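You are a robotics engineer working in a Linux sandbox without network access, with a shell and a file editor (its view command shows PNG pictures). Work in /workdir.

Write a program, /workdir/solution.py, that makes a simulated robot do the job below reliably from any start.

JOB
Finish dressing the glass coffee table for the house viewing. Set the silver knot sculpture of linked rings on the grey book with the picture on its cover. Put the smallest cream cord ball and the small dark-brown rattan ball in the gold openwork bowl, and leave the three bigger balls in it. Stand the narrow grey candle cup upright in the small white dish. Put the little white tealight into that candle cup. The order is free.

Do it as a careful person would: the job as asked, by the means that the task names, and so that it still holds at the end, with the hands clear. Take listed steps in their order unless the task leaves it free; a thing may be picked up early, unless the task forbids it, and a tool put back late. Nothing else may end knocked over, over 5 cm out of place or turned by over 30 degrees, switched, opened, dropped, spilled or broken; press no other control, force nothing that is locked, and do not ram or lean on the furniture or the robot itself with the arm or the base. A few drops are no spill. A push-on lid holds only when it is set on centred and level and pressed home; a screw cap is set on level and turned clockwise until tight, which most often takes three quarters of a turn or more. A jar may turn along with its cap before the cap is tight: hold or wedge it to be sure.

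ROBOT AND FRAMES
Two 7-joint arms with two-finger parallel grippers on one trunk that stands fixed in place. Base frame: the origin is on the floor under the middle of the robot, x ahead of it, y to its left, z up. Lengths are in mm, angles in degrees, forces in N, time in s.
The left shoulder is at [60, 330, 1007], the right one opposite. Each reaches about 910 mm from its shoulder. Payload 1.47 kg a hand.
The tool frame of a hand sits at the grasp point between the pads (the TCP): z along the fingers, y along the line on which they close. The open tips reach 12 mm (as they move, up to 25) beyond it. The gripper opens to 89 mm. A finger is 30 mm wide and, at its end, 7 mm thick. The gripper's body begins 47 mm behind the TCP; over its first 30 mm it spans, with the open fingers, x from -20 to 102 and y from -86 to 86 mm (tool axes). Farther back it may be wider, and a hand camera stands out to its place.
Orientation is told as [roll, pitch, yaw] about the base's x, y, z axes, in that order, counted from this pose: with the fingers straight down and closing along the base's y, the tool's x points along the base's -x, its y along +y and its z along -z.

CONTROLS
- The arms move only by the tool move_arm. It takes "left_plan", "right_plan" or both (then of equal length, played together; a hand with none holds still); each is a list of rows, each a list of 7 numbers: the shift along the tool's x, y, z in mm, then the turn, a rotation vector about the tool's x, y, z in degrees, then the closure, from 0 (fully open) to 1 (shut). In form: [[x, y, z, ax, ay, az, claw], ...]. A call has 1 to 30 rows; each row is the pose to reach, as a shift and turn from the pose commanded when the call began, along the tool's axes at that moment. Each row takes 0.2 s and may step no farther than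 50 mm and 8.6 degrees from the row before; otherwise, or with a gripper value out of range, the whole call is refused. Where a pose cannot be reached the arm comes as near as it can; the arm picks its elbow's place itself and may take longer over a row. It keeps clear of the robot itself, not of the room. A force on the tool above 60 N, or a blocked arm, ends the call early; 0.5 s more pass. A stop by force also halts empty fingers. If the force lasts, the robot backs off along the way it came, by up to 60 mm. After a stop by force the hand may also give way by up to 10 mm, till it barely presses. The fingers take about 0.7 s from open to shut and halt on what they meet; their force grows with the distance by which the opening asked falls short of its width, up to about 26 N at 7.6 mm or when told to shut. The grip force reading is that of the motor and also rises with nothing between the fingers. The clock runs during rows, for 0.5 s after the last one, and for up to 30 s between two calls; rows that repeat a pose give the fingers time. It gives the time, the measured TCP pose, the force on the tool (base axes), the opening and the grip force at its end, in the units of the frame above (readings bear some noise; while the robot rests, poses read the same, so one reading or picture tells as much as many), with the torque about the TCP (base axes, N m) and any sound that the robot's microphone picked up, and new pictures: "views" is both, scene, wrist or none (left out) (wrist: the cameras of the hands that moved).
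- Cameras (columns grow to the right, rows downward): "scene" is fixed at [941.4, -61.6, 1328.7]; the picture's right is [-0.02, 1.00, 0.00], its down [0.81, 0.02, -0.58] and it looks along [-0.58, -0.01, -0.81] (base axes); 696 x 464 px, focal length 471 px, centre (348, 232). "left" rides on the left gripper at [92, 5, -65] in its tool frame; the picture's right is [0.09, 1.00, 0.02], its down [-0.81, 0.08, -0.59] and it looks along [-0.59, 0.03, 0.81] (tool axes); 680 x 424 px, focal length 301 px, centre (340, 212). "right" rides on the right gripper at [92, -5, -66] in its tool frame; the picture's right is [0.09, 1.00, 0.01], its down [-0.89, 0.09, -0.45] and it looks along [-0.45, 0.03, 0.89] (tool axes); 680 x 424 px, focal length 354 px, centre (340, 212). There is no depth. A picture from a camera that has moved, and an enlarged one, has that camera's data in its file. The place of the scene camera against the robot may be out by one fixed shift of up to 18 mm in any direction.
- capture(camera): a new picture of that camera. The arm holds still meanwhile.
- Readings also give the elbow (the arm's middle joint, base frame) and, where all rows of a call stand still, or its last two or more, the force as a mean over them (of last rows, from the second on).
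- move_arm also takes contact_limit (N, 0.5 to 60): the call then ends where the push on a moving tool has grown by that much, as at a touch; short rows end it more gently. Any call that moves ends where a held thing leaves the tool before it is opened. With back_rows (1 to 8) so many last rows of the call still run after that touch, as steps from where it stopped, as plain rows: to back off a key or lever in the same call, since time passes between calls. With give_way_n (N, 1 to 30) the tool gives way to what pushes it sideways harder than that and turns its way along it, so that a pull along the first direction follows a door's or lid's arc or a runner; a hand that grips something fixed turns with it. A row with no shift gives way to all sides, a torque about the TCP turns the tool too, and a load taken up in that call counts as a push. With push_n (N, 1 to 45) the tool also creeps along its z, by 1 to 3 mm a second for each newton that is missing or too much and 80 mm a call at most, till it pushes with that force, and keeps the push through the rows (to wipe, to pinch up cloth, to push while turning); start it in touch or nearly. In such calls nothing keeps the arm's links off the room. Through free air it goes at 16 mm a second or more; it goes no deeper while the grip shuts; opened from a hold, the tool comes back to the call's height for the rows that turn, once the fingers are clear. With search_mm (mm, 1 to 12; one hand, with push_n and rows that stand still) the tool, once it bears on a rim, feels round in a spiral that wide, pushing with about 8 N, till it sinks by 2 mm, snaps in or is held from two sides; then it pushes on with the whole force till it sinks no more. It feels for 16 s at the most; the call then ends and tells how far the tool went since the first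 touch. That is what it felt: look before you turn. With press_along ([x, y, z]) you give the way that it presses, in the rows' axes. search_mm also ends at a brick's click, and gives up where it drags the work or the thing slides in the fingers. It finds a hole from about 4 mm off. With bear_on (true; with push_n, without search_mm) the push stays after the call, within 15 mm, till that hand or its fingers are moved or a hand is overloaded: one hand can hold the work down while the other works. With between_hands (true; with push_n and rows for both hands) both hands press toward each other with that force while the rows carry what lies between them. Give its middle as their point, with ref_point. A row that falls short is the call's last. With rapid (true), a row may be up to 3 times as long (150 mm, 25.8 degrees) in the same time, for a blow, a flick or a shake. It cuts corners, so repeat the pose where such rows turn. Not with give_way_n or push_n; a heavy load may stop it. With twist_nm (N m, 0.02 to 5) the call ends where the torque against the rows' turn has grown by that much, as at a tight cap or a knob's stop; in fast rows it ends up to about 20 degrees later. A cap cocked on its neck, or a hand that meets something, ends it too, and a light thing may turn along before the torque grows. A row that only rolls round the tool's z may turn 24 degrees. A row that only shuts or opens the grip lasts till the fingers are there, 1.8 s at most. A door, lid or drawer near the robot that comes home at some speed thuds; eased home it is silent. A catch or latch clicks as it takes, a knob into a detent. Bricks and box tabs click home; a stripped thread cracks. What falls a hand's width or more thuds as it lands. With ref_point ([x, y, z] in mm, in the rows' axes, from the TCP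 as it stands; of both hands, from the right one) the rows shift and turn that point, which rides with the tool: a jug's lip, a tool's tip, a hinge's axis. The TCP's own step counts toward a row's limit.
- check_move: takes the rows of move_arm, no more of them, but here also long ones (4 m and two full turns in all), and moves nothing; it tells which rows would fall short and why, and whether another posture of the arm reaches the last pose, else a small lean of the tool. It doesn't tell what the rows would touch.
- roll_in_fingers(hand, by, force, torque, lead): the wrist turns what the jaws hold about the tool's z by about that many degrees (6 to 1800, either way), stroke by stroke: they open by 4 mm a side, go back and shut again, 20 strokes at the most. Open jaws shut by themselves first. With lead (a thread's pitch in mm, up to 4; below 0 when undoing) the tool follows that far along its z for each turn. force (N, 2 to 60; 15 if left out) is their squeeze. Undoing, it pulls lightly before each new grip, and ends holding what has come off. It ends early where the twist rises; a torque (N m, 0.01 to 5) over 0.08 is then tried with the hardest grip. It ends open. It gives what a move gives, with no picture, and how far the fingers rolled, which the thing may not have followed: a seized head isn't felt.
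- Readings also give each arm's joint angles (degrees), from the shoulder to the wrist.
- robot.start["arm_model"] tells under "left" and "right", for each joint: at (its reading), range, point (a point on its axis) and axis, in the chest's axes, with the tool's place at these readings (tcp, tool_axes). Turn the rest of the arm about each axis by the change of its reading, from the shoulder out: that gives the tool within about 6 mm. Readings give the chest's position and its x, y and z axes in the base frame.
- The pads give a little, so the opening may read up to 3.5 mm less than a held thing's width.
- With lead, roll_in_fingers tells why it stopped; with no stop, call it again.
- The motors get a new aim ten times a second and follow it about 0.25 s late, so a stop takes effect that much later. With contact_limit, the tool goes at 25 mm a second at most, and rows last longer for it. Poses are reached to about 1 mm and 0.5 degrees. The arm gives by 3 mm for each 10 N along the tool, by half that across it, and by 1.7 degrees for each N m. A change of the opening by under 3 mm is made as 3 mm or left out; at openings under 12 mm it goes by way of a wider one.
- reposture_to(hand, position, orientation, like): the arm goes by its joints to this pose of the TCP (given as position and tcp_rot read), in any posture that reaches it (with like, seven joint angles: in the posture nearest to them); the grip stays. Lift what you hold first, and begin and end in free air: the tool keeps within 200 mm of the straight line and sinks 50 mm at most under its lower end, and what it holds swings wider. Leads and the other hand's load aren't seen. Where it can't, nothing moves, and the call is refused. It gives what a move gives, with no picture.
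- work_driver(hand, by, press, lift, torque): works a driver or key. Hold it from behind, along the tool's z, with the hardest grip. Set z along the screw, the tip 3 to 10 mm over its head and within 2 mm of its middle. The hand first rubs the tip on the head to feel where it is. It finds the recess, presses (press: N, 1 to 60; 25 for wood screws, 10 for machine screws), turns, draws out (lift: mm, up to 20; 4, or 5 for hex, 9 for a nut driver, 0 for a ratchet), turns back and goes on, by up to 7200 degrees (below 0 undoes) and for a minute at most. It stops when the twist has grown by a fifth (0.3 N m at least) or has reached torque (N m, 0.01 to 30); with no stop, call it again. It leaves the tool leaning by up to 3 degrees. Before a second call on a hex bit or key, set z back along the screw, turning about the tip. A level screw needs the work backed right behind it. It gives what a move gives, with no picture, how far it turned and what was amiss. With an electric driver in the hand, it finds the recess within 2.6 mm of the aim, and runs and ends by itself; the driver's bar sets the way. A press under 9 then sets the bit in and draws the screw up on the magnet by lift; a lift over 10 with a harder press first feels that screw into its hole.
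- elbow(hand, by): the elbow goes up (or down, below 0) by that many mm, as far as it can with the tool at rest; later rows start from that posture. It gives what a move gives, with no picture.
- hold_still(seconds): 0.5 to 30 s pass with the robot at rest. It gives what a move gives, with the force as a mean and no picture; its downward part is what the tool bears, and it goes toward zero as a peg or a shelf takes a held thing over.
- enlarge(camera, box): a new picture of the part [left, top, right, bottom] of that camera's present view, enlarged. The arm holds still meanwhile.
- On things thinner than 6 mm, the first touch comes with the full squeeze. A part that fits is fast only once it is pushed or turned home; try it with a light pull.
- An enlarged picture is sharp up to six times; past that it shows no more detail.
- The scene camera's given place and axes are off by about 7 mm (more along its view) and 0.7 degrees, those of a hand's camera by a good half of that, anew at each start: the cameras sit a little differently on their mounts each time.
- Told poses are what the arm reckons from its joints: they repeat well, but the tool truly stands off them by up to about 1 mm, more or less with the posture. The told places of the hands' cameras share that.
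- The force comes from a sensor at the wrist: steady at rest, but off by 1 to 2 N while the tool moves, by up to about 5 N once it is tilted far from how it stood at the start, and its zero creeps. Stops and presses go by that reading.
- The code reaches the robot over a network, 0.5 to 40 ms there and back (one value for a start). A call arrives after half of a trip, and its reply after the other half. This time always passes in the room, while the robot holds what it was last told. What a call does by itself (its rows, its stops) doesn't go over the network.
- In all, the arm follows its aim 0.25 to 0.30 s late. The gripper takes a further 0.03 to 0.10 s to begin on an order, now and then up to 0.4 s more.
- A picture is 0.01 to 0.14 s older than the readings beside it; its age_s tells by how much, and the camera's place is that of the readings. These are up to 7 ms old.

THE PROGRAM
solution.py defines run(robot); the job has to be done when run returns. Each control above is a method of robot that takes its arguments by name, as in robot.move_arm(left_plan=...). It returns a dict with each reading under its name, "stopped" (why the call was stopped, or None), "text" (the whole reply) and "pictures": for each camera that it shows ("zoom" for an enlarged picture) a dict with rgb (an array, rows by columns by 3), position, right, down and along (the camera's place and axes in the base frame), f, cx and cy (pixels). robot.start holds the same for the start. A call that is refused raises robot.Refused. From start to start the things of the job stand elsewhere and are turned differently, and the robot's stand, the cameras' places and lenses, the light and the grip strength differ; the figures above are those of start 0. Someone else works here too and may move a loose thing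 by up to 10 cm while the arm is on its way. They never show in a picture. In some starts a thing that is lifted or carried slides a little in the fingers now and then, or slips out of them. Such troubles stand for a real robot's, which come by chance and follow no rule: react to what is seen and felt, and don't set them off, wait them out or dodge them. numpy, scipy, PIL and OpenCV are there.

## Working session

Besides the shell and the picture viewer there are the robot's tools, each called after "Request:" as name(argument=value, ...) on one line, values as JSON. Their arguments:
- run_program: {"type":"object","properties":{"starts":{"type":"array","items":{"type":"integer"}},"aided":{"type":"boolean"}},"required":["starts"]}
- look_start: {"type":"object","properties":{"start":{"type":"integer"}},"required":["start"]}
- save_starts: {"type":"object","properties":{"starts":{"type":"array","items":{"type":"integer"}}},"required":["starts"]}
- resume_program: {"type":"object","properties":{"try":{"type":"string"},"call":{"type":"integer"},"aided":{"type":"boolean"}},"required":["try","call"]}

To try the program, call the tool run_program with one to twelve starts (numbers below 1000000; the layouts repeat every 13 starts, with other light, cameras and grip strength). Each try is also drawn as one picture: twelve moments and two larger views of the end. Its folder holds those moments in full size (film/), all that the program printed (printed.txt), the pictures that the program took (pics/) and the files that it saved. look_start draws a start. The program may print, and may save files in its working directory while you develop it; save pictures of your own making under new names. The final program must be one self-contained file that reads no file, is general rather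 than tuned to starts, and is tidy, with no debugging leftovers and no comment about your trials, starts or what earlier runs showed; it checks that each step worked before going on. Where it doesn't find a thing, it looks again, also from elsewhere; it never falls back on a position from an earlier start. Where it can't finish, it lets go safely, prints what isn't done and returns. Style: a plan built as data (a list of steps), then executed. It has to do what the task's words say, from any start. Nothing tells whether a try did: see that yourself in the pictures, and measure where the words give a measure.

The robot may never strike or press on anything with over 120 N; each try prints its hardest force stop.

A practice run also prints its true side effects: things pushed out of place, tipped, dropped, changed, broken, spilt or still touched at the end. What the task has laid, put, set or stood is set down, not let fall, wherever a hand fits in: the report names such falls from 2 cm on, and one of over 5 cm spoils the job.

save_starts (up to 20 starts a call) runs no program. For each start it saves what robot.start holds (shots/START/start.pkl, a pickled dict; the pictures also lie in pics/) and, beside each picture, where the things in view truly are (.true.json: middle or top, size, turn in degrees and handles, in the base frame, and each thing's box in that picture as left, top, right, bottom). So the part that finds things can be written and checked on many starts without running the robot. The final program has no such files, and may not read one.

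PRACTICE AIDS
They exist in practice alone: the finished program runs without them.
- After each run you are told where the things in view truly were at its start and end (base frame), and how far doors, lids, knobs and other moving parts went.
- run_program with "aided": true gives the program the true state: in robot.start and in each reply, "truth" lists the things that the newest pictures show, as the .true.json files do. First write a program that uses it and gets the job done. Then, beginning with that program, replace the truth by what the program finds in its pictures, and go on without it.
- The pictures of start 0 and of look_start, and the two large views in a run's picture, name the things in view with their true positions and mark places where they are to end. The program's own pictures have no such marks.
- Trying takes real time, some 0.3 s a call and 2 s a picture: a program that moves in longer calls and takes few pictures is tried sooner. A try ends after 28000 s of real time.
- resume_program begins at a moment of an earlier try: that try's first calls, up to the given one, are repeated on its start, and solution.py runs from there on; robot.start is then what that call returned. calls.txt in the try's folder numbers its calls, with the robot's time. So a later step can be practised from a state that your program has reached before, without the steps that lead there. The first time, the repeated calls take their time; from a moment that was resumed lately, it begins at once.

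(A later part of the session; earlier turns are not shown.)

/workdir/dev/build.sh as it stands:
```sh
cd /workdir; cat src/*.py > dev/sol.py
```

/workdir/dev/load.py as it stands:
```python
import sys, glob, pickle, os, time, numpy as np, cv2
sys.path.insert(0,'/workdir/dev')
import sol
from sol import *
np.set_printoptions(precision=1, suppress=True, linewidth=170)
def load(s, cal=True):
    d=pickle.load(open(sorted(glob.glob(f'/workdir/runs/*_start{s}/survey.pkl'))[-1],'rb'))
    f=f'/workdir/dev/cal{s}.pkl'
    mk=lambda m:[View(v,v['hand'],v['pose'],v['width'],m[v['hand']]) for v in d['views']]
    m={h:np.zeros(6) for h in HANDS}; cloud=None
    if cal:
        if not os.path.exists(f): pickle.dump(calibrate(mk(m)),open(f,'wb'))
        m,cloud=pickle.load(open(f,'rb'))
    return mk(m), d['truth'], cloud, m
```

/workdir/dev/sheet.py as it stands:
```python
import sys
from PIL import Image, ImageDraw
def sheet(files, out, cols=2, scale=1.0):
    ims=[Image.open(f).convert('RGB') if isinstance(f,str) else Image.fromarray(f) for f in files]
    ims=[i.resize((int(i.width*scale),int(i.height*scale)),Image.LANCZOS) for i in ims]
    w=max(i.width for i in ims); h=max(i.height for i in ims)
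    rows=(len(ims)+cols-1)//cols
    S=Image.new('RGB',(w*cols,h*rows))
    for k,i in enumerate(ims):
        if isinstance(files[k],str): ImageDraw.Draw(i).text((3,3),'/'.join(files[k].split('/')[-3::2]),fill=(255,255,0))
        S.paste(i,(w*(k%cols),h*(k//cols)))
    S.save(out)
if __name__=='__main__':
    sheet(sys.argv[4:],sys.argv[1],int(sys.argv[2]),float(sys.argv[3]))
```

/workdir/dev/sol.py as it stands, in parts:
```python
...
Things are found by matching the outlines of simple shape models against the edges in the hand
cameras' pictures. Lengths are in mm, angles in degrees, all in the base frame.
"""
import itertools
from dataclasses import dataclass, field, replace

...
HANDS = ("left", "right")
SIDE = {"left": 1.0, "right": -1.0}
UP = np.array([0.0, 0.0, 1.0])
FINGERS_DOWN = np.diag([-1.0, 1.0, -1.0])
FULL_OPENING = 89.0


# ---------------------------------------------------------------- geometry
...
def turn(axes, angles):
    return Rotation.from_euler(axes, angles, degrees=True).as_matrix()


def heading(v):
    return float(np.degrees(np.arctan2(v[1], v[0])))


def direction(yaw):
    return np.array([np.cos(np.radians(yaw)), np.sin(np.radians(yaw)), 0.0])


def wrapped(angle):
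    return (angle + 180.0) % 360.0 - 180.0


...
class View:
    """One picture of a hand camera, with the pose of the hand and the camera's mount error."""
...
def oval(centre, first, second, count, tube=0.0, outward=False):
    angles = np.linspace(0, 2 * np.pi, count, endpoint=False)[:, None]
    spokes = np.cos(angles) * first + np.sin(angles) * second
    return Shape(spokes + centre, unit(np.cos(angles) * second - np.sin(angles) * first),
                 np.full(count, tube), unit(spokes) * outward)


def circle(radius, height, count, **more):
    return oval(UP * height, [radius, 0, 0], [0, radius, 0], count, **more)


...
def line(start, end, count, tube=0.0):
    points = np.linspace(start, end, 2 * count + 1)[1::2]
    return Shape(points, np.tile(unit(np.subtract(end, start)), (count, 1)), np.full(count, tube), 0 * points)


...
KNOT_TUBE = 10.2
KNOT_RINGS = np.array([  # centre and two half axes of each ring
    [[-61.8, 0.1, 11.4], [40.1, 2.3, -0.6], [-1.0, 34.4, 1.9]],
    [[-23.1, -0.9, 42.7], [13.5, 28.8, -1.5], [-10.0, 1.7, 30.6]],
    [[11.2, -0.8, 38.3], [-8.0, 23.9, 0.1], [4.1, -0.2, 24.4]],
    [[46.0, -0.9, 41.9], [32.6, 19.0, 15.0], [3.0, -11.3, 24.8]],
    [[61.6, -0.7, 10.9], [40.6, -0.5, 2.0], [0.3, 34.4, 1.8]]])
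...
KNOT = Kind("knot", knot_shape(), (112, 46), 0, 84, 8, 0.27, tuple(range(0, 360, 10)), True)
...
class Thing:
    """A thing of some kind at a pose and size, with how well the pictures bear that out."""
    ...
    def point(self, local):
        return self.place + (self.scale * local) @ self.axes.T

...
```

View /workdir/dev/a.png

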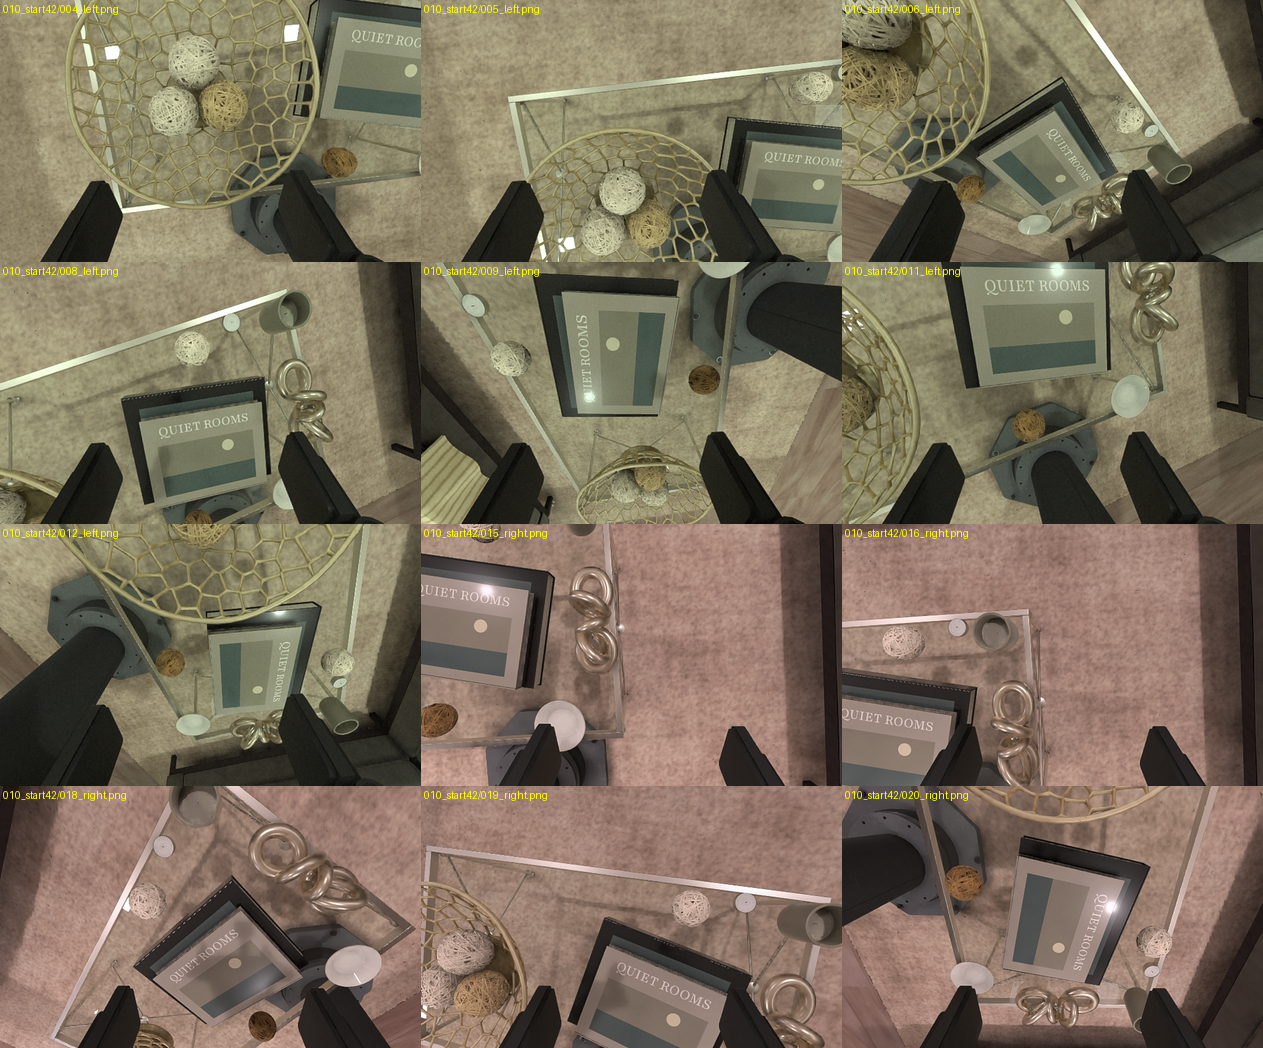

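```bash
cd /workdir/dev && cat > bp.py <<'E'
import pickle,glob,numpy as np,cv2
img=np.full((800,1000,3),255,np.uint8)
for k in range(0,200,20):
    cv2.line(img,(k*5,0),(k*5,800),(220,220,220)); cv2.line(img,(0,800-k*5),(1000,800-k*5),(220,220,220))
    cv2.putText(img,str(k),(k*5,795),0,.4,(0,0,0)); cv2.putText(img,str(k),(0,800-k*5),0,.4,(0,0,0))
A=[]
for s in range(39,52):
    T=pickle.load(open(sorted(glob.glob(f'/workdir/runs/*_start{s}/survey.pkl'))[-1],'rb'))['truth']
    m,c=pickle.load(open(f'cal{s}.pkl','rb'))
    b=T['openwork bowl']; print(s,b['size'],T['medium twine ball']['size'],T['medium twine ball']['centre'][2]-b['foot_top_z'][0],T['knot sculpture']['size'],T['tealight']['size'],T['narrow candle cup']['size'],T['trinket dish']['size'],T['grey design book']['size'])
    r=np.hypot(*(c[:,:2]-b['centre'][:2]).T)*342/np.mean(b['size'][:2]); z=(c[:,2]-b['foot_top_z'][0])*139/b['size'][2]
    for a,h in zip(r,z):
        if a<200 and 0<h<160: cv2.circle(img,(int(a*5),int(800-h*5)),1,(200,0,0),-1)
cv2.imwrite('a.png',img)
st=pickle.load(open('/workdir/shots/0/start.pkl','rb'))
print(st['arm_model']['left'])
E
python bp.py
```

```text
39 [352.0, 343.0, 141.0] [87.0, 87.0, 88.0] 75.0 [243.0, 104.0, 97.0] [36.0, 36.0, 16.0] [64.0, 62.0, 86.0] [51.0, 51.0] [245.0, 189.0, 22.0]
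40 [346.0, 338.0, 139.0] [85.0, 86.0, 86.0] 74.0 [237.0, 101.0, 94.0] [35.0, 35.0, 16.0] [63.0, 61.0, 85.0] [51.0, 51.0] [239.0, 185.0, 22.0]
41 [338.0, 330.0, 136.0] [83.0, 84.0, 84.0] 72.0 [241.0, 103.0, 96.0] [34.0, 34.0, 15.0] [61.0, 60.0, 83.0] [49.0, 49.0] [243.0, 188.0, 22.0]
42 [344.0, 335.0, 138.0] [85.0, 85.0, 86.0] 73.0 [227.0, 97.0, 90.0] [35.0, 35.0, 16.0] [62.0, 61.0, 84.0] [50.0, 50.0] [229.0, 177.0, 21.0]
43 [341.0, 332.0, 137.0] [84.0, 85.0, 85.0] 72.0 [251.0, 107.0, 100.0] [34.0, 34.0, 15.0] [62.0, 60.0, 83.0] [50.0, 50.0] [252.0, 195.0, 23.0]
44 [341.0, 333.0, 137.0] [84.0, 85.0, 85.0] 73.0 [236.0, 100.0, 94.0] [34.0, 34.0, 15.0] [62.0, 60.0, 84.0] [50.0, 50.0] [238.0, 184.0, 22.0]
45 [340.0, 332.0, 137.0] [84.0, 84.0, 85.0] 72.0 [236.0, 101.0, 94.0] [34.0, 34.0, 15.0] [62.0, 60.0, 83.0] [50.0, 50.0] [238.0, 184.0, 22.0]
46 [329.0, 321.0, 132.0] [81.0, 82.0, 82.0] 70.0 [248.0, 106.0, 98.0] [33.0, 33.0, 15.0] [59.0, 58.0, 80.0] [48.0, 48.0] [249.0, 193.0, 23.0]
47 [341.0, 332.0, 137.0] [84.0, 85.0, 85.0] 73.0 [237.0, 101.0, 94.0] [34.0, 34.0, 15.0] [62.0, 60.0, 83.0] [50.0, 50.0] [239.0, 185.0, 22.0]
48 [342.0, 333.0, 137.0] [84.0, 85.0, 85.0] 73.0 [246.0, 105.0, 98.0] [35.0, 35.0, 15.0] [62.0, 60.0, 84.0] [50.0, 50.0] [247.0, 191.0, 22.0]
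49 [346.0, 337.0, 139.0] [85.0, 86.0, 86.0] 74.0 [230.0, 98.0, 91.0] [35.0, 35.0, 16.0] [63.0, 61.0, 85.0] [51.0, 51.0] [232.0, 179.0, 21.0]
50 [339.0, 331.0, 136.0] [84.0, 84.0, 84.0] 72.0 [245.0, 104.0, 97.0] [34.0, 34.0, 15.0] [61.0, 60.0, 83.0] [50.0, 50.0] [246.0, 191.0, 22.0]
51 [345.0, 336.0, 139.0] [85.0, 86.0, 86.0] 73.0 [232.0, 99.0, 92.0] [35.0, 35.0, 16.0] [62.0, 61.0, 84.0] [50.0, 50.0] [233.0, 181.0, 21.0]
{'at': [59.6, -17.43, -35.08, 157.92, -16.28, 37.59, -141.16], 'range': [[-175.0, 175.0], [-116.0, 118.0], [-175.0, 175.0], [-3.0, 181.0], [-175.0, 175.0], [-95.0, 178.0], [-175.0, 175.0]], 'point': [[60.0, 330.0, 0.0], [60.0, 330.0, 0.0], [15.6, 405.7, 279.5], [62.3, 385.6, 292.4], [284.7, 234.4, 66.6], [284.7, 234.4, 66.6], [343.9, 186.7, -30.4]], 'axis': [[0.0, 0.0, -1.0], [0.8625, 0.506, 0.0], [0.1516, -0.2584, -0.9541], [0.4284, 0.887, -0.1722], [-0.4753, 0.3833, 0.792], [0.6267, 0.7793, -0.001], [0.0001, 0.0013, 1.0]], 'slides': [False, False, False, False, False, False, False], 'tcp': [343.9, 186.5, -180.2], 'tool_axes': [[-1.0, -0.0006, 0.0001], [-0.0006, 1.0, -0.0013], [-0.0001, -0.0013, -1.0]]}
```

View /workdir/dev/a.png

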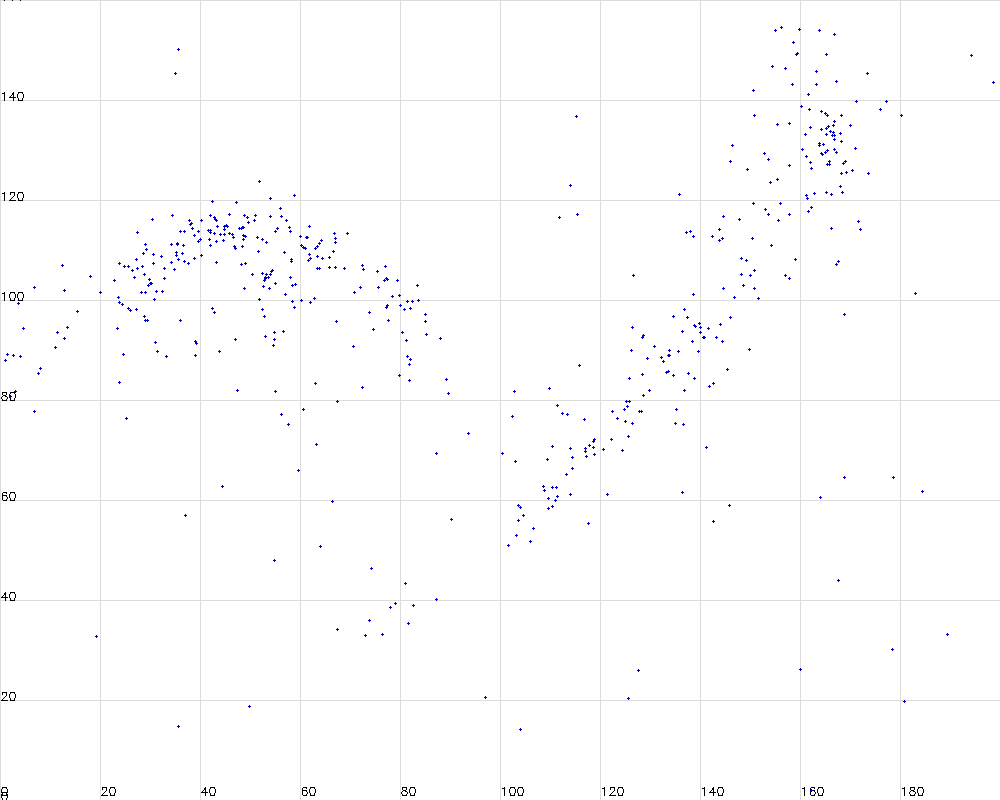

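```bash
cd /workdir
sed -i 's/^from dataclasses import dataclass, field, replace/from dataclasses import dataclass, field, replace\nfrom typing import Callable, NamedTuple/' src/00_head.py
cat > src/40_arm.py <<'E'


# ---------------------------------------------------------------- arms

class Setback(Exception):
    """Something did not go as planned, so the step has to start over."""


class Pose(NamedTuple):
    """Place and axes of the tool; also a stack of them."""
    position: np.ndarray
    axes: np.ndarray

    def shifted(self, by):
        return Pose(self.position + by, self.axes)

    def at_height(self, height):
        return self.shifted((height - self.position[2]) * UP)


def hand_axes(angles):
    """Fingers down with the camera toward a bearing, then leaning out toward it, then leaning sideways."""
    return turn("ZYX", np.add(angles, [180, 0, 0])) @ FINGERS_DOWN


class Arm:
    """One arm with its gripper and its camera."""

    def __init__(self, robot, hand):
        self.robot, self.hand, self.reading = robot, hand, robot.start
        self.shoulder = np.array([60.0, 330.0 * SIDE[hand], 1007.0])
        self.mount = np.zeros(6)
        self.claw = 0.0

    @property
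    def pose(self):
        return Pose(np.array(self.reading[f"{self.hand}_position"], float),
                    turn("xyz", self.reading[f"{self.hand}_tcp_rot"]) @ FINGERS_DOWN)

    @property
    def opening(self):
        return self.reading[f"{self.hand}_width"]

    def azimuth(self, position):
        return heading(position - self.shoulder)

    def spin(self, pose):
        """How far the hand is rolled from its natural posture, in which the camera is on the far side."""
        return wrapped(heading(pose.axes[..., 0]) - self.azimuth(pose.position))

    def spare_reach(self, pose):
        """By how much the wrist stays within the stretch of the arm."""
        fingers = pose.axes[..., 2]
        flange = pose.position - 247.0 * fingers - self.shoulder
        return 648.0 - np.hypot((flange * fingers).sum(-1), np.linalg.norm(np.cross(flange, fingers), axis=-1) - 76.0)

    def natural(self, position, spin=0.0, lean=0.0):
        return Pose(np.array(position, float), hand_axes([self.azimuth(position) + spin, lean, 0.0]))

    def path(self, start, end, pace):
        """Poses along a straight line, on which the hand never rolls through the wrist's stop."""
        first, last = (np.array([self.azimuth(pose.position) + self.spin(pose),
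                                 *Rotation.from_matrix(pose.axes @ FINGERS_DOWN).as_euler("ZYX", degrees=True)[1:]])
                       for pose in (start, end))
        count = int(max(np.linalg.norm(end.position - start.position) / pace, np.linalg.norm(last - first) / 6.5)) + 1
        return [Pose(start.position + part * (end.position - start.position), hand_axes(first + part * (last - first)))
                for part in np.arange(1, count + 1) / count]

    def play(self, rows, **options):
        plan = [[*map(float, row), self.claw] for row in rows]
        self.reading = self.robot.move_arm(**{f"{self.hand}_plan": plan}, **options)
        return self.reading["stopped"]

    def follow(self, waypoints, pace, **options):
        """Go through the waypoints at so many mm a row; tells why it stopped early, if it did."""
        poses = [pose for leg in zip([self.pose, *waypoints], waypoints) for pose in self.path(*leg, pace)]
        for first in range(0, len(poses), 24):
            position, axes = self.pose
            rows = [[*(pose.position - position) @ axes, *Rotation.from_matrix(axes.T @ pose.axes).as_rotvec(degrees=True)]
                    for pose in poses[first:first + 24]]
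            if self.play(rows, **options):
                break
        return self.reading["stopped"]

    def go(self, *waypoints, pace=45.0, **options):
        stopped = self.follow(waypoints, pace, **options)
        if stopped:
            raise Setback(f"the {self.hand} arm was stopped ({stopped})")

    def set_opening(self, opening):
        self.claw = float(np.clip(1 - opening / FULL_OPENING, 0, 1))
        self.play(np.zeros((2, 6)))

    def wait(self, seconds):
        self.reading = self.robot.hold_still(seconds=seconds)

    def look(self):
        self.wait(0.5)
        picture = self.robot.capture(camera=self.hand)["pictures"][self.hand]
        return View(picture, self.hand, self.pose, self.opening, self.mount)

    def park(self):
        """Out to the side and into the natural posture, from which the wrist can roll far either way."""
        position, axes = self.natural(PARKED * [1, SIDE[self.hand], 1])
        if np.linalg.norm(position - self.pose.position) > 5:
            self.reading = self.robot.reposture_to(
                hand=self.hand, position=position.tolist(),
                orientation=Rotation.from_matrix(axes @ FINGERS_DOWN).as_euler("xyz", degrees=True).tolist(),
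                like=[float(-SIDE[self.hand] * self.azimuth(position)), 50, 0, 100, 0, 40, 0])
E
python - <<'E'
import re
p='/workdir/src/00_head.py'; s=open(p).read()
s=s.replace('return float(np.degrees(np.arctan2(v[1], v[0])))','return np.degrees(np.arctan2(v[..., 1], v[..., 0]))')
s=s.replace('FULL_OPENING = 89.0\n','FULL_OPENING = 89.0\nPARKED = np.array([400.0, 480.0, 760.0])\n')
open(p,'w').write(s)
E
cat > dev/e7.py <<'E'

np.set_printoptions(precision=1, suppress=True, linewidth=170)
def run(robot):
    arms=[Arm(robot,h) for h in HANDS]
    for a in arms: a.park()
    def truth(cam='scene'):
        return {t['name']:t for t in robot.capture(camera=cam)['truth']}
    T=truth(); 
    def knot(T):
        t=T['knot sculpture']; sc=t['size'][0]/238
        return Thing(KNOT,np.array([*t['centre'][:2],table]),turn('z',t['yaw']),np.full(3,sc))
    table=T['openwork bowl']['foot_top_z'][0]
    k=knot(T); a=arms[0] if k.place[1]>0 else arms[1]
    def show(tag):
        r=a.reading; T=truth(a.hand); t=T['knot sculpture']
        print(tag,'w',a.opening,'F',r[a.hand+'_contact_force'],'T',r[a.hand+'_ft_torque'],t['centre'],t['yaw'],t['tilt']); return T
    for name,local,closing,opening in (('across',[3.7,1.4,46],118,89),('ring1',[-33,1,78],-25,45)):
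        p=k.point(np.array(local,float)); b=k.yaw+closing+90
        b=min((b,b+180),key=lambda b:abs(wrapped(b-a.azimuth(p))))
        g=Pose(p,hand_axes([b,0,0]))
        a.set_opening(opening); a.go(g.shifted(130*UP)); show(name)
        print(a.follow([g],5,contact_limit=5), a.pose.position-p); show(' down')
        a.set_opening(0); show(' shut')
        a.go(a.pose.shifted(60*UP),pace=10); a.wait(1); show(' up')
        a.go(a.pose.shifted(np.array([30,0,40])),a.pose.shifted(np.array([-30,0,40])),a.pose,pace=30); a.wait(3); show(' moved')
        print(a.follow([a.pose.shifted(-66*UP)],2,contact_limit=4), a.pose.position-p)
        a.set_opening(opening); a.go(a.pose.shifted(130*UP),pace=15); k=knot(show(' off'))
E
sh dev/build.sh; cat dev/sol.py dev/e7.py > solution.py
```

```text
(no output)
```

Request:
run_program(starts=[4,3], aided=true)

```text
start 4: the program ran to its end; ended at 64 s after 40 calls; force stops 0; side effects: none; picture: runs/011_start4/film.png
truly, at the start (base frame, mm): knot sculpture middle [478.0, -313.0, 442.0], turned -2.0 degrees; grey design book middle [475.0, -87.0, 447.0], turned -83.0 degrees; small cotton cord ball middle [664.0, 41.0, 428.0], turned -92.0 degrees; small rattan ball middle [300.0, 14.0, 427.0], turned 9.0 degrees; narrow candle cup middle [664.0, -252.0, 440.0], turned 80.0 degrees; trinket dish top [271.0, -167.0, 405.0], turned -92.0 degrees; tealight middle [674.0, -146.0, 406.0], turned 18.0 degrees; votive top [664.0, -252.0, 402.0], turned 80.0 degrees; medium twine ball middle [493.0, 225.0, 470.0], turned -119.0 degrees; openwork bowl middle [460.0, 260.0, 466.0], turned -116.0 degrees; medium cotton cord ball middle [476.0, 306.0, 472.0], turned -121.0 degrees; medium cotton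 cord ball middle [414.0, 249.0, 471.0], turned -113.0 degrees; grey design book cover middle [477.0, -87.0, 457.0], turned to -0.0 degrees (shut 0.0, open 175.0)
truly, at the end (base frame, mm): knot sculpture middle [470.0, -311.0, 442.0], turned -1.0 degrees; grey design book middle [475.0, -87.0, 447.0], turned -83.0 degrees; small cotton cord ball middle [664.0, 41.0, 428.0], turned -92.0 degrees; small rattan ball middle [300.0, 14.0, 427.0], turned 9.0 degrees; narrow candle cup middle [664.0, -252.0, 440.0], turned 80.0 degrees; trinket dish top [271.0, -167.0, 405.0], turned -92.0 degrees; tealight middle [674.0, -146.0, 406.0], turned 18.0 degrees; votive top [664.0, -252.0, 402.0], turned 80.0 degrees; grey design book cover middle [477.0, -87.0, 457.0], turned to -0.0 degrees (shut 0.0, open 175.0); black photo book cover middle [489.0, -98.0, 435.0], turned to -0.0 degrees (shut 0.0, open 175.0); black photo book middle [491.0, -98.0, 417.0], turned 91.0 degrees; trinket dish middle [271.0, -167.0, 409.0], turned -92.0 degrees; medium cotton cord ball middle [476.0, 306.0, 472.0], turned -121.0 degrees; medium cotton cord ball middle [414.0, 249.0, 471.0], turned -113.0 degrees; openwork bowl middle [460.0, 260.0, 466.0], turned -116.0 degrees; medium twine ball middle [493.0, 225.0, 470.0], turned -119.0 degrees
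truly, parts that move: grey design book cover turns from 0 (shut) to 175 (open) degrees: -0 at the start, -0 to -0 on the way, -0 at the end; black photo book cover turns from 0 (shut) to 175 (open) degrees: -0 at the start, -0 to -0 on the way, -0 at the end
across w 88.7 F [0.1, -0.2, -0.1] T [0.03, 0.02, 0.01] [478.0, -313.0, 442.0] -2.0 0
None [ 0.8  0.7 -0. ]
 down w 88.7 F [-0.2, -0.2, 0.0] T [0.04, -0.03, 0.02] [478.0, -313.0, 442.0] -2.0 0
 shut w 86.0 F [-0.6, -0.3, 0.8] T [0.35, 0.21, -0.01] [478.0, -313.0, 442.0] -1.0 0
 up w 85.7 F [-0.1, 0.0, -9.9] T [0.02, 0.01, 0.0] [478.0, -313.0, 502.0] -1.0 1
 moved w 85.7 F [-0.2, 0.0, -9.7] T [0.03, -0.01, 0.01] [478.0, -313.0, 502.0] -1.0 2
stopped in row 9 (right hand): the force on the tool changed by as much as was asked; the commanded pose now lies on the row's line, as far along as the tool got [ 0.2 -0.1  0.7]
 off w 88.7 F [0.0, -0.1, -0.1] T [0.03, 0.0, 0.0] [478.0, -313.0, 442.0] 0.0 0
ring1 w 45.2 F [0.1, -0.3, -0.1] T [0.02, 0.01, 0.0] [478.0, -313.0, 442.0] 0.0 0
None [-0.5 -0.1  0.1]
 down w 45.2 F [0.2, -0.1, -0.1] T [0.0, 0.02, 0.01] [478.0, -313.0, 442.0] 0.0 0
 shut w 23.6 F [-0.4, 0.0, 0.4] T [0.14, -0.14, 0.03] [478.0, -312.0, 442.0] -1.0 0
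 up w 21.6 F [-0.1, -0.1, -9.7] T [0.0, 0.21, 0.01] [466.0, -310.0, 489.0] -1.0 20
 moved w 21.9 F [-0.1, 0.0, -9.8] T [-0.01, 0.2, 0.01] [465.0, -310.0, 488.0] -1.0 21
stopped in row 11 (right hand): the force on the tool changed by as much as was asked; the commanded pose now lies on the row's line, as far along as the tool got [-0.2 -0.3 44.7]
 off w 45.6 F [-0.2, -0.1, -0.2] T [0.01, -0.02, 0.01] [470.0, -311.0, 442.0] -1.0 0

start 3: the program ran to its end; ended at 66 s after 40 calls; force stops 0; side effects: knot sculpture was let fall 3 cm into its place; picture: runs/011_start3/film.png
truly, at the start (base frame, mm): knot sculpture middle [510.0, -250.0, 426.0], turned -175.0 degrees; grey design book middle [486.0, -17.0, 430.0], turned -98.0 degrees; small cotton cord ball middle [687.0, -44.0, 416.0], turned 171.0 degrees; small rattan ball middle [310.0, 53.0, 415.0], turned -104.0 degrees; narrow candle cup middle [704.0, -224.0, 428.0], turned -86.0 degrees; trinket dish top [306.0, -184.0, 393.0], turned 85.0 degrees; tealight middle [718.0, -135.0, 393.0], turned -23.0 degrees; votive top [704.0, -224.0, 389.0], turned -86.0 degrees; medium cotton cord ball middle [517.0, 336.0, 460.0], turned 170.0 degrees; medium twine ball middle [447.0, 291.0, 458.0], turned 173.0 degrees; openwork bowl middle [468.0, 334.0, 455.0], turned 176.0 degrees; grey design book cover middle [488.0, -18.0, 439.0], turned to -0.0 degrees (shut 0.0, open 175.0); medium cotton cord ball middle [440.0, 374.0, 459.0], turned 178.0 degrees; black photo book cover middle [507.0, -17.0, 419.0], turned to -0.0 degrees (shut 0.0, open 175.0); black photo book middle [508.0, -17.0, 403.0], turned 82.0 degrees; glass coffee table middle [486.0, 128.0, 197.0], turned -86.0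 degrees
truly, at the end (base frame, mm): knot sculpture middle [518.0, -251.0, 426.0], turned -175.0 degrees; grey design book middle [486.0, -17.0, 430.0], turned -98.0 degrees; small cotton cord ball middle [687.0, -44.0, 416.0], turned 171.0 degrees; small rattan ball middle [310.0, 53.0, 415.0], turned -104.0 degrees; narrow candle cup middle [704.0, -224.0, 428.0], turned -86.0 degrees; trinket dish top [306.0, -184.0, 393.0], turned 85.0 degrees; tealight middle [718.0, -135.0, 393.0], turned -23.0 degrees; votive top [704.0, -224.0, 389.0], turned -86.0 degrees; grey design book cover middle [488.0, -18.0, 439.0], turned to -0.0 degrees (shut 0.0, open 175.0); black photo book cover middle [507.0, -17.0, 419.0], turned to -0.0 degrees (shut 0.0, open 175.0); medium cotton cord ball middle [440.0, 374.0, 459.0], turned 178.0 degrees; black photo book middle [508.0, -17.0, 403.0], turned 82.0 degrees; trinket dish middle [306.0, -184.0, 396.0], turned 85.0 degrees; openwork bowl middle [468.0, 334.0, 455.0], turned 176.0 degrees; medium cotton cord ball middle [517.0, 336.0, 460.0], turned 170.0 degrees; medium twine ball middle [447.0, 291.0, 458.0], turned 173.0 degrees
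truly, parts that move: grey design book cover turns from 0 (shut) to 175 (open) degrees: -0 at the start, -0 to -0 on the way, -0 at the end; black photo book cover turns from 0 (shut) to 175 (open) degrees: -0 at the start, -0 to -0 on the way, -0 at the end
across w 88.8 F [-0.2, -0.1, -0.1] T [0.01, -0.05, 0.0] [510.0, -250.0, 426.0] -175.0 0
None [-0.2  0.7 -0.2]
 down w 88.8 F [-0.3, -0.1, 0.2] T [0.01, -0.04, 0.01] [510.0, -250.0, 426.0] -175.0 0
 shut w 77.2 F [0.1, -1.0, 0.4] T [0.17, -0.02, 0.01] [509.0, -251.0, 426.0] -174.0 0
 up w 77.2 F [-0.4, 0.0, -6.2] T [0.0, -0.08, 0.01] [509.0, -251.0, 486.0] -174.0 0
 moved w 77.2 F [-0.2, -0.1, -6.2] T [0.01, -0.06, 0.01] [509.0, -251.0, 486.0] -174.0 0
stopped in row 9 (right hand): the force on the tool changed by as much as was asked; the commanded pose now lies on the row's line, as far along as the tool got [-1.1 -0.1 -0.6]
 off w 88.8 F [-0.2, 0.2, 0.4] T [-0.03, -0.03, 0.02] [509.0, -251.0, 426.0] -174.0 0
ring1 w 45.2 F [-0.1, 0.3, 0.1] T [-0.04, -0.01, 0.01] [509.0, -251.0, 426.0] -174.0 0
None [ 0.5 -0.5  0.7]
 down w 44.8 F [-0.3, -0.2, 0.4] T [0.04, -0.06, 0.02] [509.0, -251.0, 426.0] -174.0 0
 shut w 21.6 F [-0.4, -0.2, 0.6] T [-0.06, 0.22, 0.05] [512.0, -252.0, 426.0] -174.0 0
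 up w 19.6 F [-0.1, -0.3, -6.3] T [0.06, -0.16, 0.01] [521.0, -252.0, 474.0] -175.0 18
 moved w 19.6 F [-0.1, 0.0, -6.3] T [0.01, -0.15, 0.01] [521.0, -252.0, 474.0] -175.0 19
stopped in row 12 (right hand): the force on the tool changed by as much as was asked; the commanded pose now lies on the row's line, as far along as the tool got [ 0.5 -0.2 39.7]
 off w 45.2 F [-0.3, -0.2, 0.3] T [0.02, -0.04, 0.01] [518.0, -251.0, 426.0] -175.0 0
```

```bash
cd /workdir
cd dev && cat > k4.py <<'E'
from load import *
P=np.concatenate([oval(*r,200).points for r in KNOT_RINGS]); ring=np.repeat(range(5),200)
for tipz in (32,45,52):
  print('tip z',tipz)
  for phi in range(70,171,10):
    d=direction(phi); u=direction(phi-90); o=[]
    for off in (-12,-6,0,6,12,18,24):
        du=np.maximum(np.abs(P@u-off)-15,0); dz=np.maximum(tipz-P[:,2],0); q=KNOT_TUBE**2-du**2-dz**2
        ok=q>0; e=np.sqrt(q[ok]); a=P[ok]@d+e; b=P[ok]@d-e; i,j=a.argmax(),b.argmin()
        o.append('%4.1f r%d%d u%3d,%3d z%2d,%2d'%(a[i]-b[j],ring[ok][i],ring[ok][j],P[ok][i]@u,P[ok][j]@u,P[ok][i,2],P[ok][j,2]))
    print(phi,'com%2d'%(7*u[0]),'|'.join(o))
E
python k4.py; python sheet.py a.png 2 0.9 $(ls ../runs/011_start4/pics/*right.png | sed -n 2,5p)
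```

```text
tip z 32
70 com 6 83.9 r11 u-17,-24 z39,46|83.3 r11 u-17,-23 z39,43|79.7 r21 u -4,-21 z39,36|58.8 r23 u -4, 22 z39,34|59.8 r22 u -4, 26 z40,36|57.4 r22 u -2, 26 z47,36|52.6 r22 u  2, 26 z55,36
80 com 6 81.3 r11 u-14,-29 z41,41|78.1 r11 u-14,-27 z41,34|67.5 r11 u-14,-24 z41,27|65.9 r12 u-13, 22 z37,36|64.7 r22 u  0, 23 z39,37|64.1 r22 u  0, 23 z40,37|60.1 r22 u  1, 23 z48,37
90 com 7 75.4 r11 u-10,-32 z43,33|68.8 r11 u-10,-29 z43,28|72.2 r12 u-10, 18 z43,36|73.0 r12 u -9, 19 z42,38|71.0 r12 u -8, 19 z37,38|68.2 r22 u  3, 19 z38,38|66.5 r22 u  3, 19 z41,38
100 com 6 70.3 r13 u -5, 10 z45,31|75.8 r12 u -5, 14 z45,36|77.4 r12 u -5, 14 z45,38|77.4 r12 u -5, 14 z45,38|77.1 r12 u -5, 14 z43,38|74.2 r12 u -3, 14 z37,38|70.1 r22 u  7, 14 z38,38
110 com 6 77.9 r12 u -1,  9 z47,36|80.2 r12 u -1,  9 z47,39|80.3 r12 u -1,  9 z47,39|80.4 r13 u -1, 21 z47,53|80.5 r13 u -1, 23 z47,55|79.7 r13 u  0, 23 z43,55|75.8 r13 u  1, 23 z38,55
120 com 6 81.4 r12 u  1,  4 z51,39|82.3 r13 u  1, 12 z51,50|83.7 r13 u  1, 16 z51,54|84.7 r13 u  1, 22 z51,59|85.2 r13 u  1, 28 z51,62|85.5 r13 u  2, 32 z49,65|84.0 r13 u  4, 36 z44,66
130 com 5 83.5 r13 u  3,  7 z56,51|85.9 r13 u  3, 12 z56,56|87.8 r13 u  3, 17 z56,60|89.3 r13 u  3, 22 z56,63|90.5 r13 u  3, 28 z56,66|91.5 r13 u  3, 34 z56,68|91.6 r13 u  7, 40 z50,69
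140 com 4 87.4 r13 u  1,  7 z63,57|90.3 r13 u  1, 13 z63,62|92.9 r13 u  1, 18 z63,65|95.1 r13 u  1, 24 z63,67|97.0 r13 u  1, 30 z63,69|98.5 r13 u  2, 35 z63,70|99.3 r13 u  7, 41 z57,70
150 com 3 93.5 r13 u -6,  8 z71,64|97.1 r13 u -6, 13 z71,66|100.3 r13 u -6, 19 z71,68|103.2 r13 u -6, 25 z71,70|105.6 r13 u -2, 30 z70,70|107.3 r13 u  1, 35 z67,70|108.0 r13 u  6, 41 z63,69
160 com 2 103.4 r13 u-19,  9 z72,68|107.8 r13 u-19, 14 z72,70|111.5 r13 u-15, 20 z73,70|114.4 r13 u -9, 25 z73,70|116.5 r13 u -4, 31 z72,69|117.4 r13 u  1, 35 z70,66|117.0 r13 u  6, 39 z67,63
170 com 1 117.4 r13 u-24,  9 z67,70|122.0 r13 u-21, 15 z69,70|125.4 r13 u-16, 19 z71,68|127.3 r13 u-10, 24 z73,66|127.5 r13 u -5, 28 z73,62|125.9 r13 u  0, 29 z72,60|123.8 r13 u  5, 29 z70,60
tip z 45
70 com 6 83.5 r11 u-19,-24 z43,46|82.9 r11 u-19,-24 z43,44|77.7 r21 u -3,-23 z43,42|56.8 r22 u -3, 26 z43,42|58.7 r22 u -3, 26 z43,42|56.6 r22 u -2, 26 z47,42|51.8 r22 u  2, 26 z55,42
80 com 6 80.8 r11 u-15,-30 z44,44|74.7 r11 u-15,-30 z44,42|61.1 r12 u-15, 23 z44,43|63.9 r12 u-14, 23 z42,42|63.5 r22 u  0, 23 z42,42|63.1 r22 u  0, 23 z43,42|59.3 r22 u  1, 23 z48,42
90 com 7 71.9 r11 u-10,-35 z44,42|54.1 r12 u-10, 18 z44,58|71.1 r12 u-10, 19 z44,42|72.2 r12 u-10, 19 z44,42|69.1 r12 u -9, 19 z42,42|66.9 r22 u  4, 19 z42,42|65.7 r22 u  4, 19 z43,42
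100 com 6 43.3 r11 u -5,-35 z45,73|74.7 r12 u -5, 15 z45,42|76.9 r12 u -5, 15 z45,43|76.9 r12 u -5, 15 z45,43|76.5 r12 u -5, 15 z44,43|72.4 r12 u -5, 15 z43,43|68.9 r22 u  7, 15 z42,43
110 com 6 76.6 r12 u -1, 10 z47,42|79.8 r12 u -1, 10 z47,43|80.0 r13 u -1, 15 z47,48|80.4 r13 u -1, 21 z47,53|80.5 r13 u -1, 23 z47,55|79.7 r13 u  0, 23 z44,55|74.2 r13 u  0, 23 z43,55
120 com 6 81.0 r12 u  1,  5 z51,43|82.3 r13 u  1, 12 z51,50|83.7 r13 u  1, 16 z51,54|84.7 r13 u  1, 22 z51,59|85.2 r13 u  1, 28 z51,62|85.5 r13 u  2, 32 z49,65|84.0 r13 u  4, 36 z45,66
130 com 5 83.5 r13 u  3,  7 z56,51|85.9 r13 u  3, 12 z56,56|87.8 r13 u  3, 17 z56,60|89.3 r13 u  3, 22 z56,63|90.5 r13 u  3, 28 z56,66|91.5 r13 u  3, 34 z56,68|91.6 r13 u  7, 40 z50,69
140 com 4 87.4 r13 u  1,  7 z63,57|90.3 r13 u  1, 13 z63,62|92.9 r13 u  1, 18 z63,65|95.1 r13 u  1, 24 z63,67|97.0 r13 u  1, 30 z63,69|98.5 r13 u  2, 35 z63,70|99.3 r13 u  7, 41 z57,70
150 com 3 93.5 r13 u -6,  8 z71,64|97.1 r13 u -6, 13 z71,66|100.3 r13 u -6, 19 z71,68|103.2 r13 u -6, 25 z71,70|105.6 r13 u -2, 30 z70,70|107.3 r13 u  1, 35 z67,70|108.0 r13 u  6, 41 z63,69
160 com 2 103.4 r13 u-19,  9 z72,68|107.8 r13 u-19, 14 z72,70|111.5 r13 u-15, 20 z73,70|114.4 r13 u -9, 25 z73,70|116.5 r13 u -4, 31 z72,69|117.4 r13 u  1, 35 z70,66|117.0 r13 u  6, 39 z67,63
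170 com 1 117.4 r13 u-24,  9 z67,70|122.0 r13 u-21, 15 z69,70|125.4 r13 u-16, 19 z71,68|127.3 r13 u-10, 24 z73,66|127.5 r13 u -5, 28 z73,62|125.9 r13 u  0, 29 z72,60|123.8 r13 u  5, 29 z70,60
tip z 52
70 com 6 81.4 r11 u-21,-26 z48,50|80.0 r11 u-21,-25 z48,48|44.8 r22 u -1, 23 z48,57|53.2 r22 u -1, 26 z48,49|55.0 r22 u -1, 26 z48,47|54.0 r22 u -1, 26 z50,47|49.6 r22 u  2, 26 z55,47
80 com 6 77.9 r11 u-17,-32 z48,48|43.0 r12 u-17, 18 z48,61|57.3 r12 u-17, 23 z48,49|59.0 r22 u  1, 23 z48,48|59.4 r22 u  1, 23 z48,47|59.3 r22 u  2, 23 z48,47|56.9 r22 u  2, 23 z50,47
90 com 7 48.3 r11 u-12,-36 z49,72|53.2 r12 u-12, 18 z49,58|67.8 r12 u-12, 20 z49,48|68.6 r12 u-12, 20 z48,47|62.6 r22 u  5, 20 z48,47|62.6 r22 u  5, 20 z48,47|62.0 r22 u  5, 20 z48,47
100 com 6 42.7 r11 u -8,-35 z50,73|71.3 r12 u -8, 15 z50,48|74.3 r12 u -8, 15 z50,47|75.3 r13 u -8, 22 z50,50|74.1 r13 u -7, 23 z48,51|65.6 r23 u  9, 23 z48,51|65.6 r23 u  9, 23 z48,51
110 com 6 73.0 r12 u -3, 11 z50,48|77.5 r12 u -3, 11 z50,47|79.6 r13 u -3, 17 z50,50|80.2 r13 u -3, 21 z50,53|80.3 r13 u -3, 23 z50,55|78.3 r13 u -2, 23 z48,55|67.6 r23 u 12, 23 z47,55
120 com 6 78.9 r12 u  1,  6 z51,47|82.2 r13 u  1, 12 z51,51|83.7 r13 u  1, 16 z51,54|84.7 r13 u  1, 22 z51,59|85.2 r13 u  1, 28 z51,62|85.4 r13 u  1, 32 z51,65|82.8 r13 u  2, 36 z48,66
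130 com 5 83.5 r13 u  3,  7 z56,51|85.9 r13 u  3, 12 z56,56|87.8 r13 u  3, 17 z56,60|89.3 r13 u  3, 22 z56,63|90.5 r13 u  3, 28 z56,66|91.5 r13 u  3, 34 z56,68|91.6 r13 u  6, 40 z51,69
140 com 4 87.4 r13 u  1,  7 z63,57|90.3 r13 u  1, 13 z63,62|92.9 r13 u  1, 18 z63,65|95.1 r13 u  1, 24 z63,67|97.0 r13 u  1, 30 z63,69|98.5 r13 u  2, 35 z63,70|99.3 r13 u  7, 41 z57,70
150 com 3 93.5 r13 u -6,  8 z71,64|97.1 r13 u -6, 13 z71,66|100.3 r13 u -6, 19 z71,68|103.2 r13 u -6, 25 z71,70|105.6 r13 u -2, 30 z70,70|107.3 r13 u  1, 35 z67,70|108.0 r13 u  6, 41 z63,69
160 com 2 103.4 r13 u-19,  9 z72,68|107.8 r13 u-19, 14 z72,70|111.5 r13 u-15, 20 z73,70|114.4 r13 u -9, 25 z73,70|116.5 r13 u -4, 31 z72,69|117.4 r13 u  1, 35 z70,66|117.0 r13 u  6, 39 z67,63
170 com 1 117.4 r13 u-24,  9 z67,70|122.0 r13 u-21, 15 z69,70|125.4 r13 u-16, 19 z71,68|127.3 r13 u-10, 24 z73,66|127.5 r13 u -5, 28 z73,62|125.9 r13 u  0, 29 z72,60|123.8 r13 u  5, 29 z70,60
```

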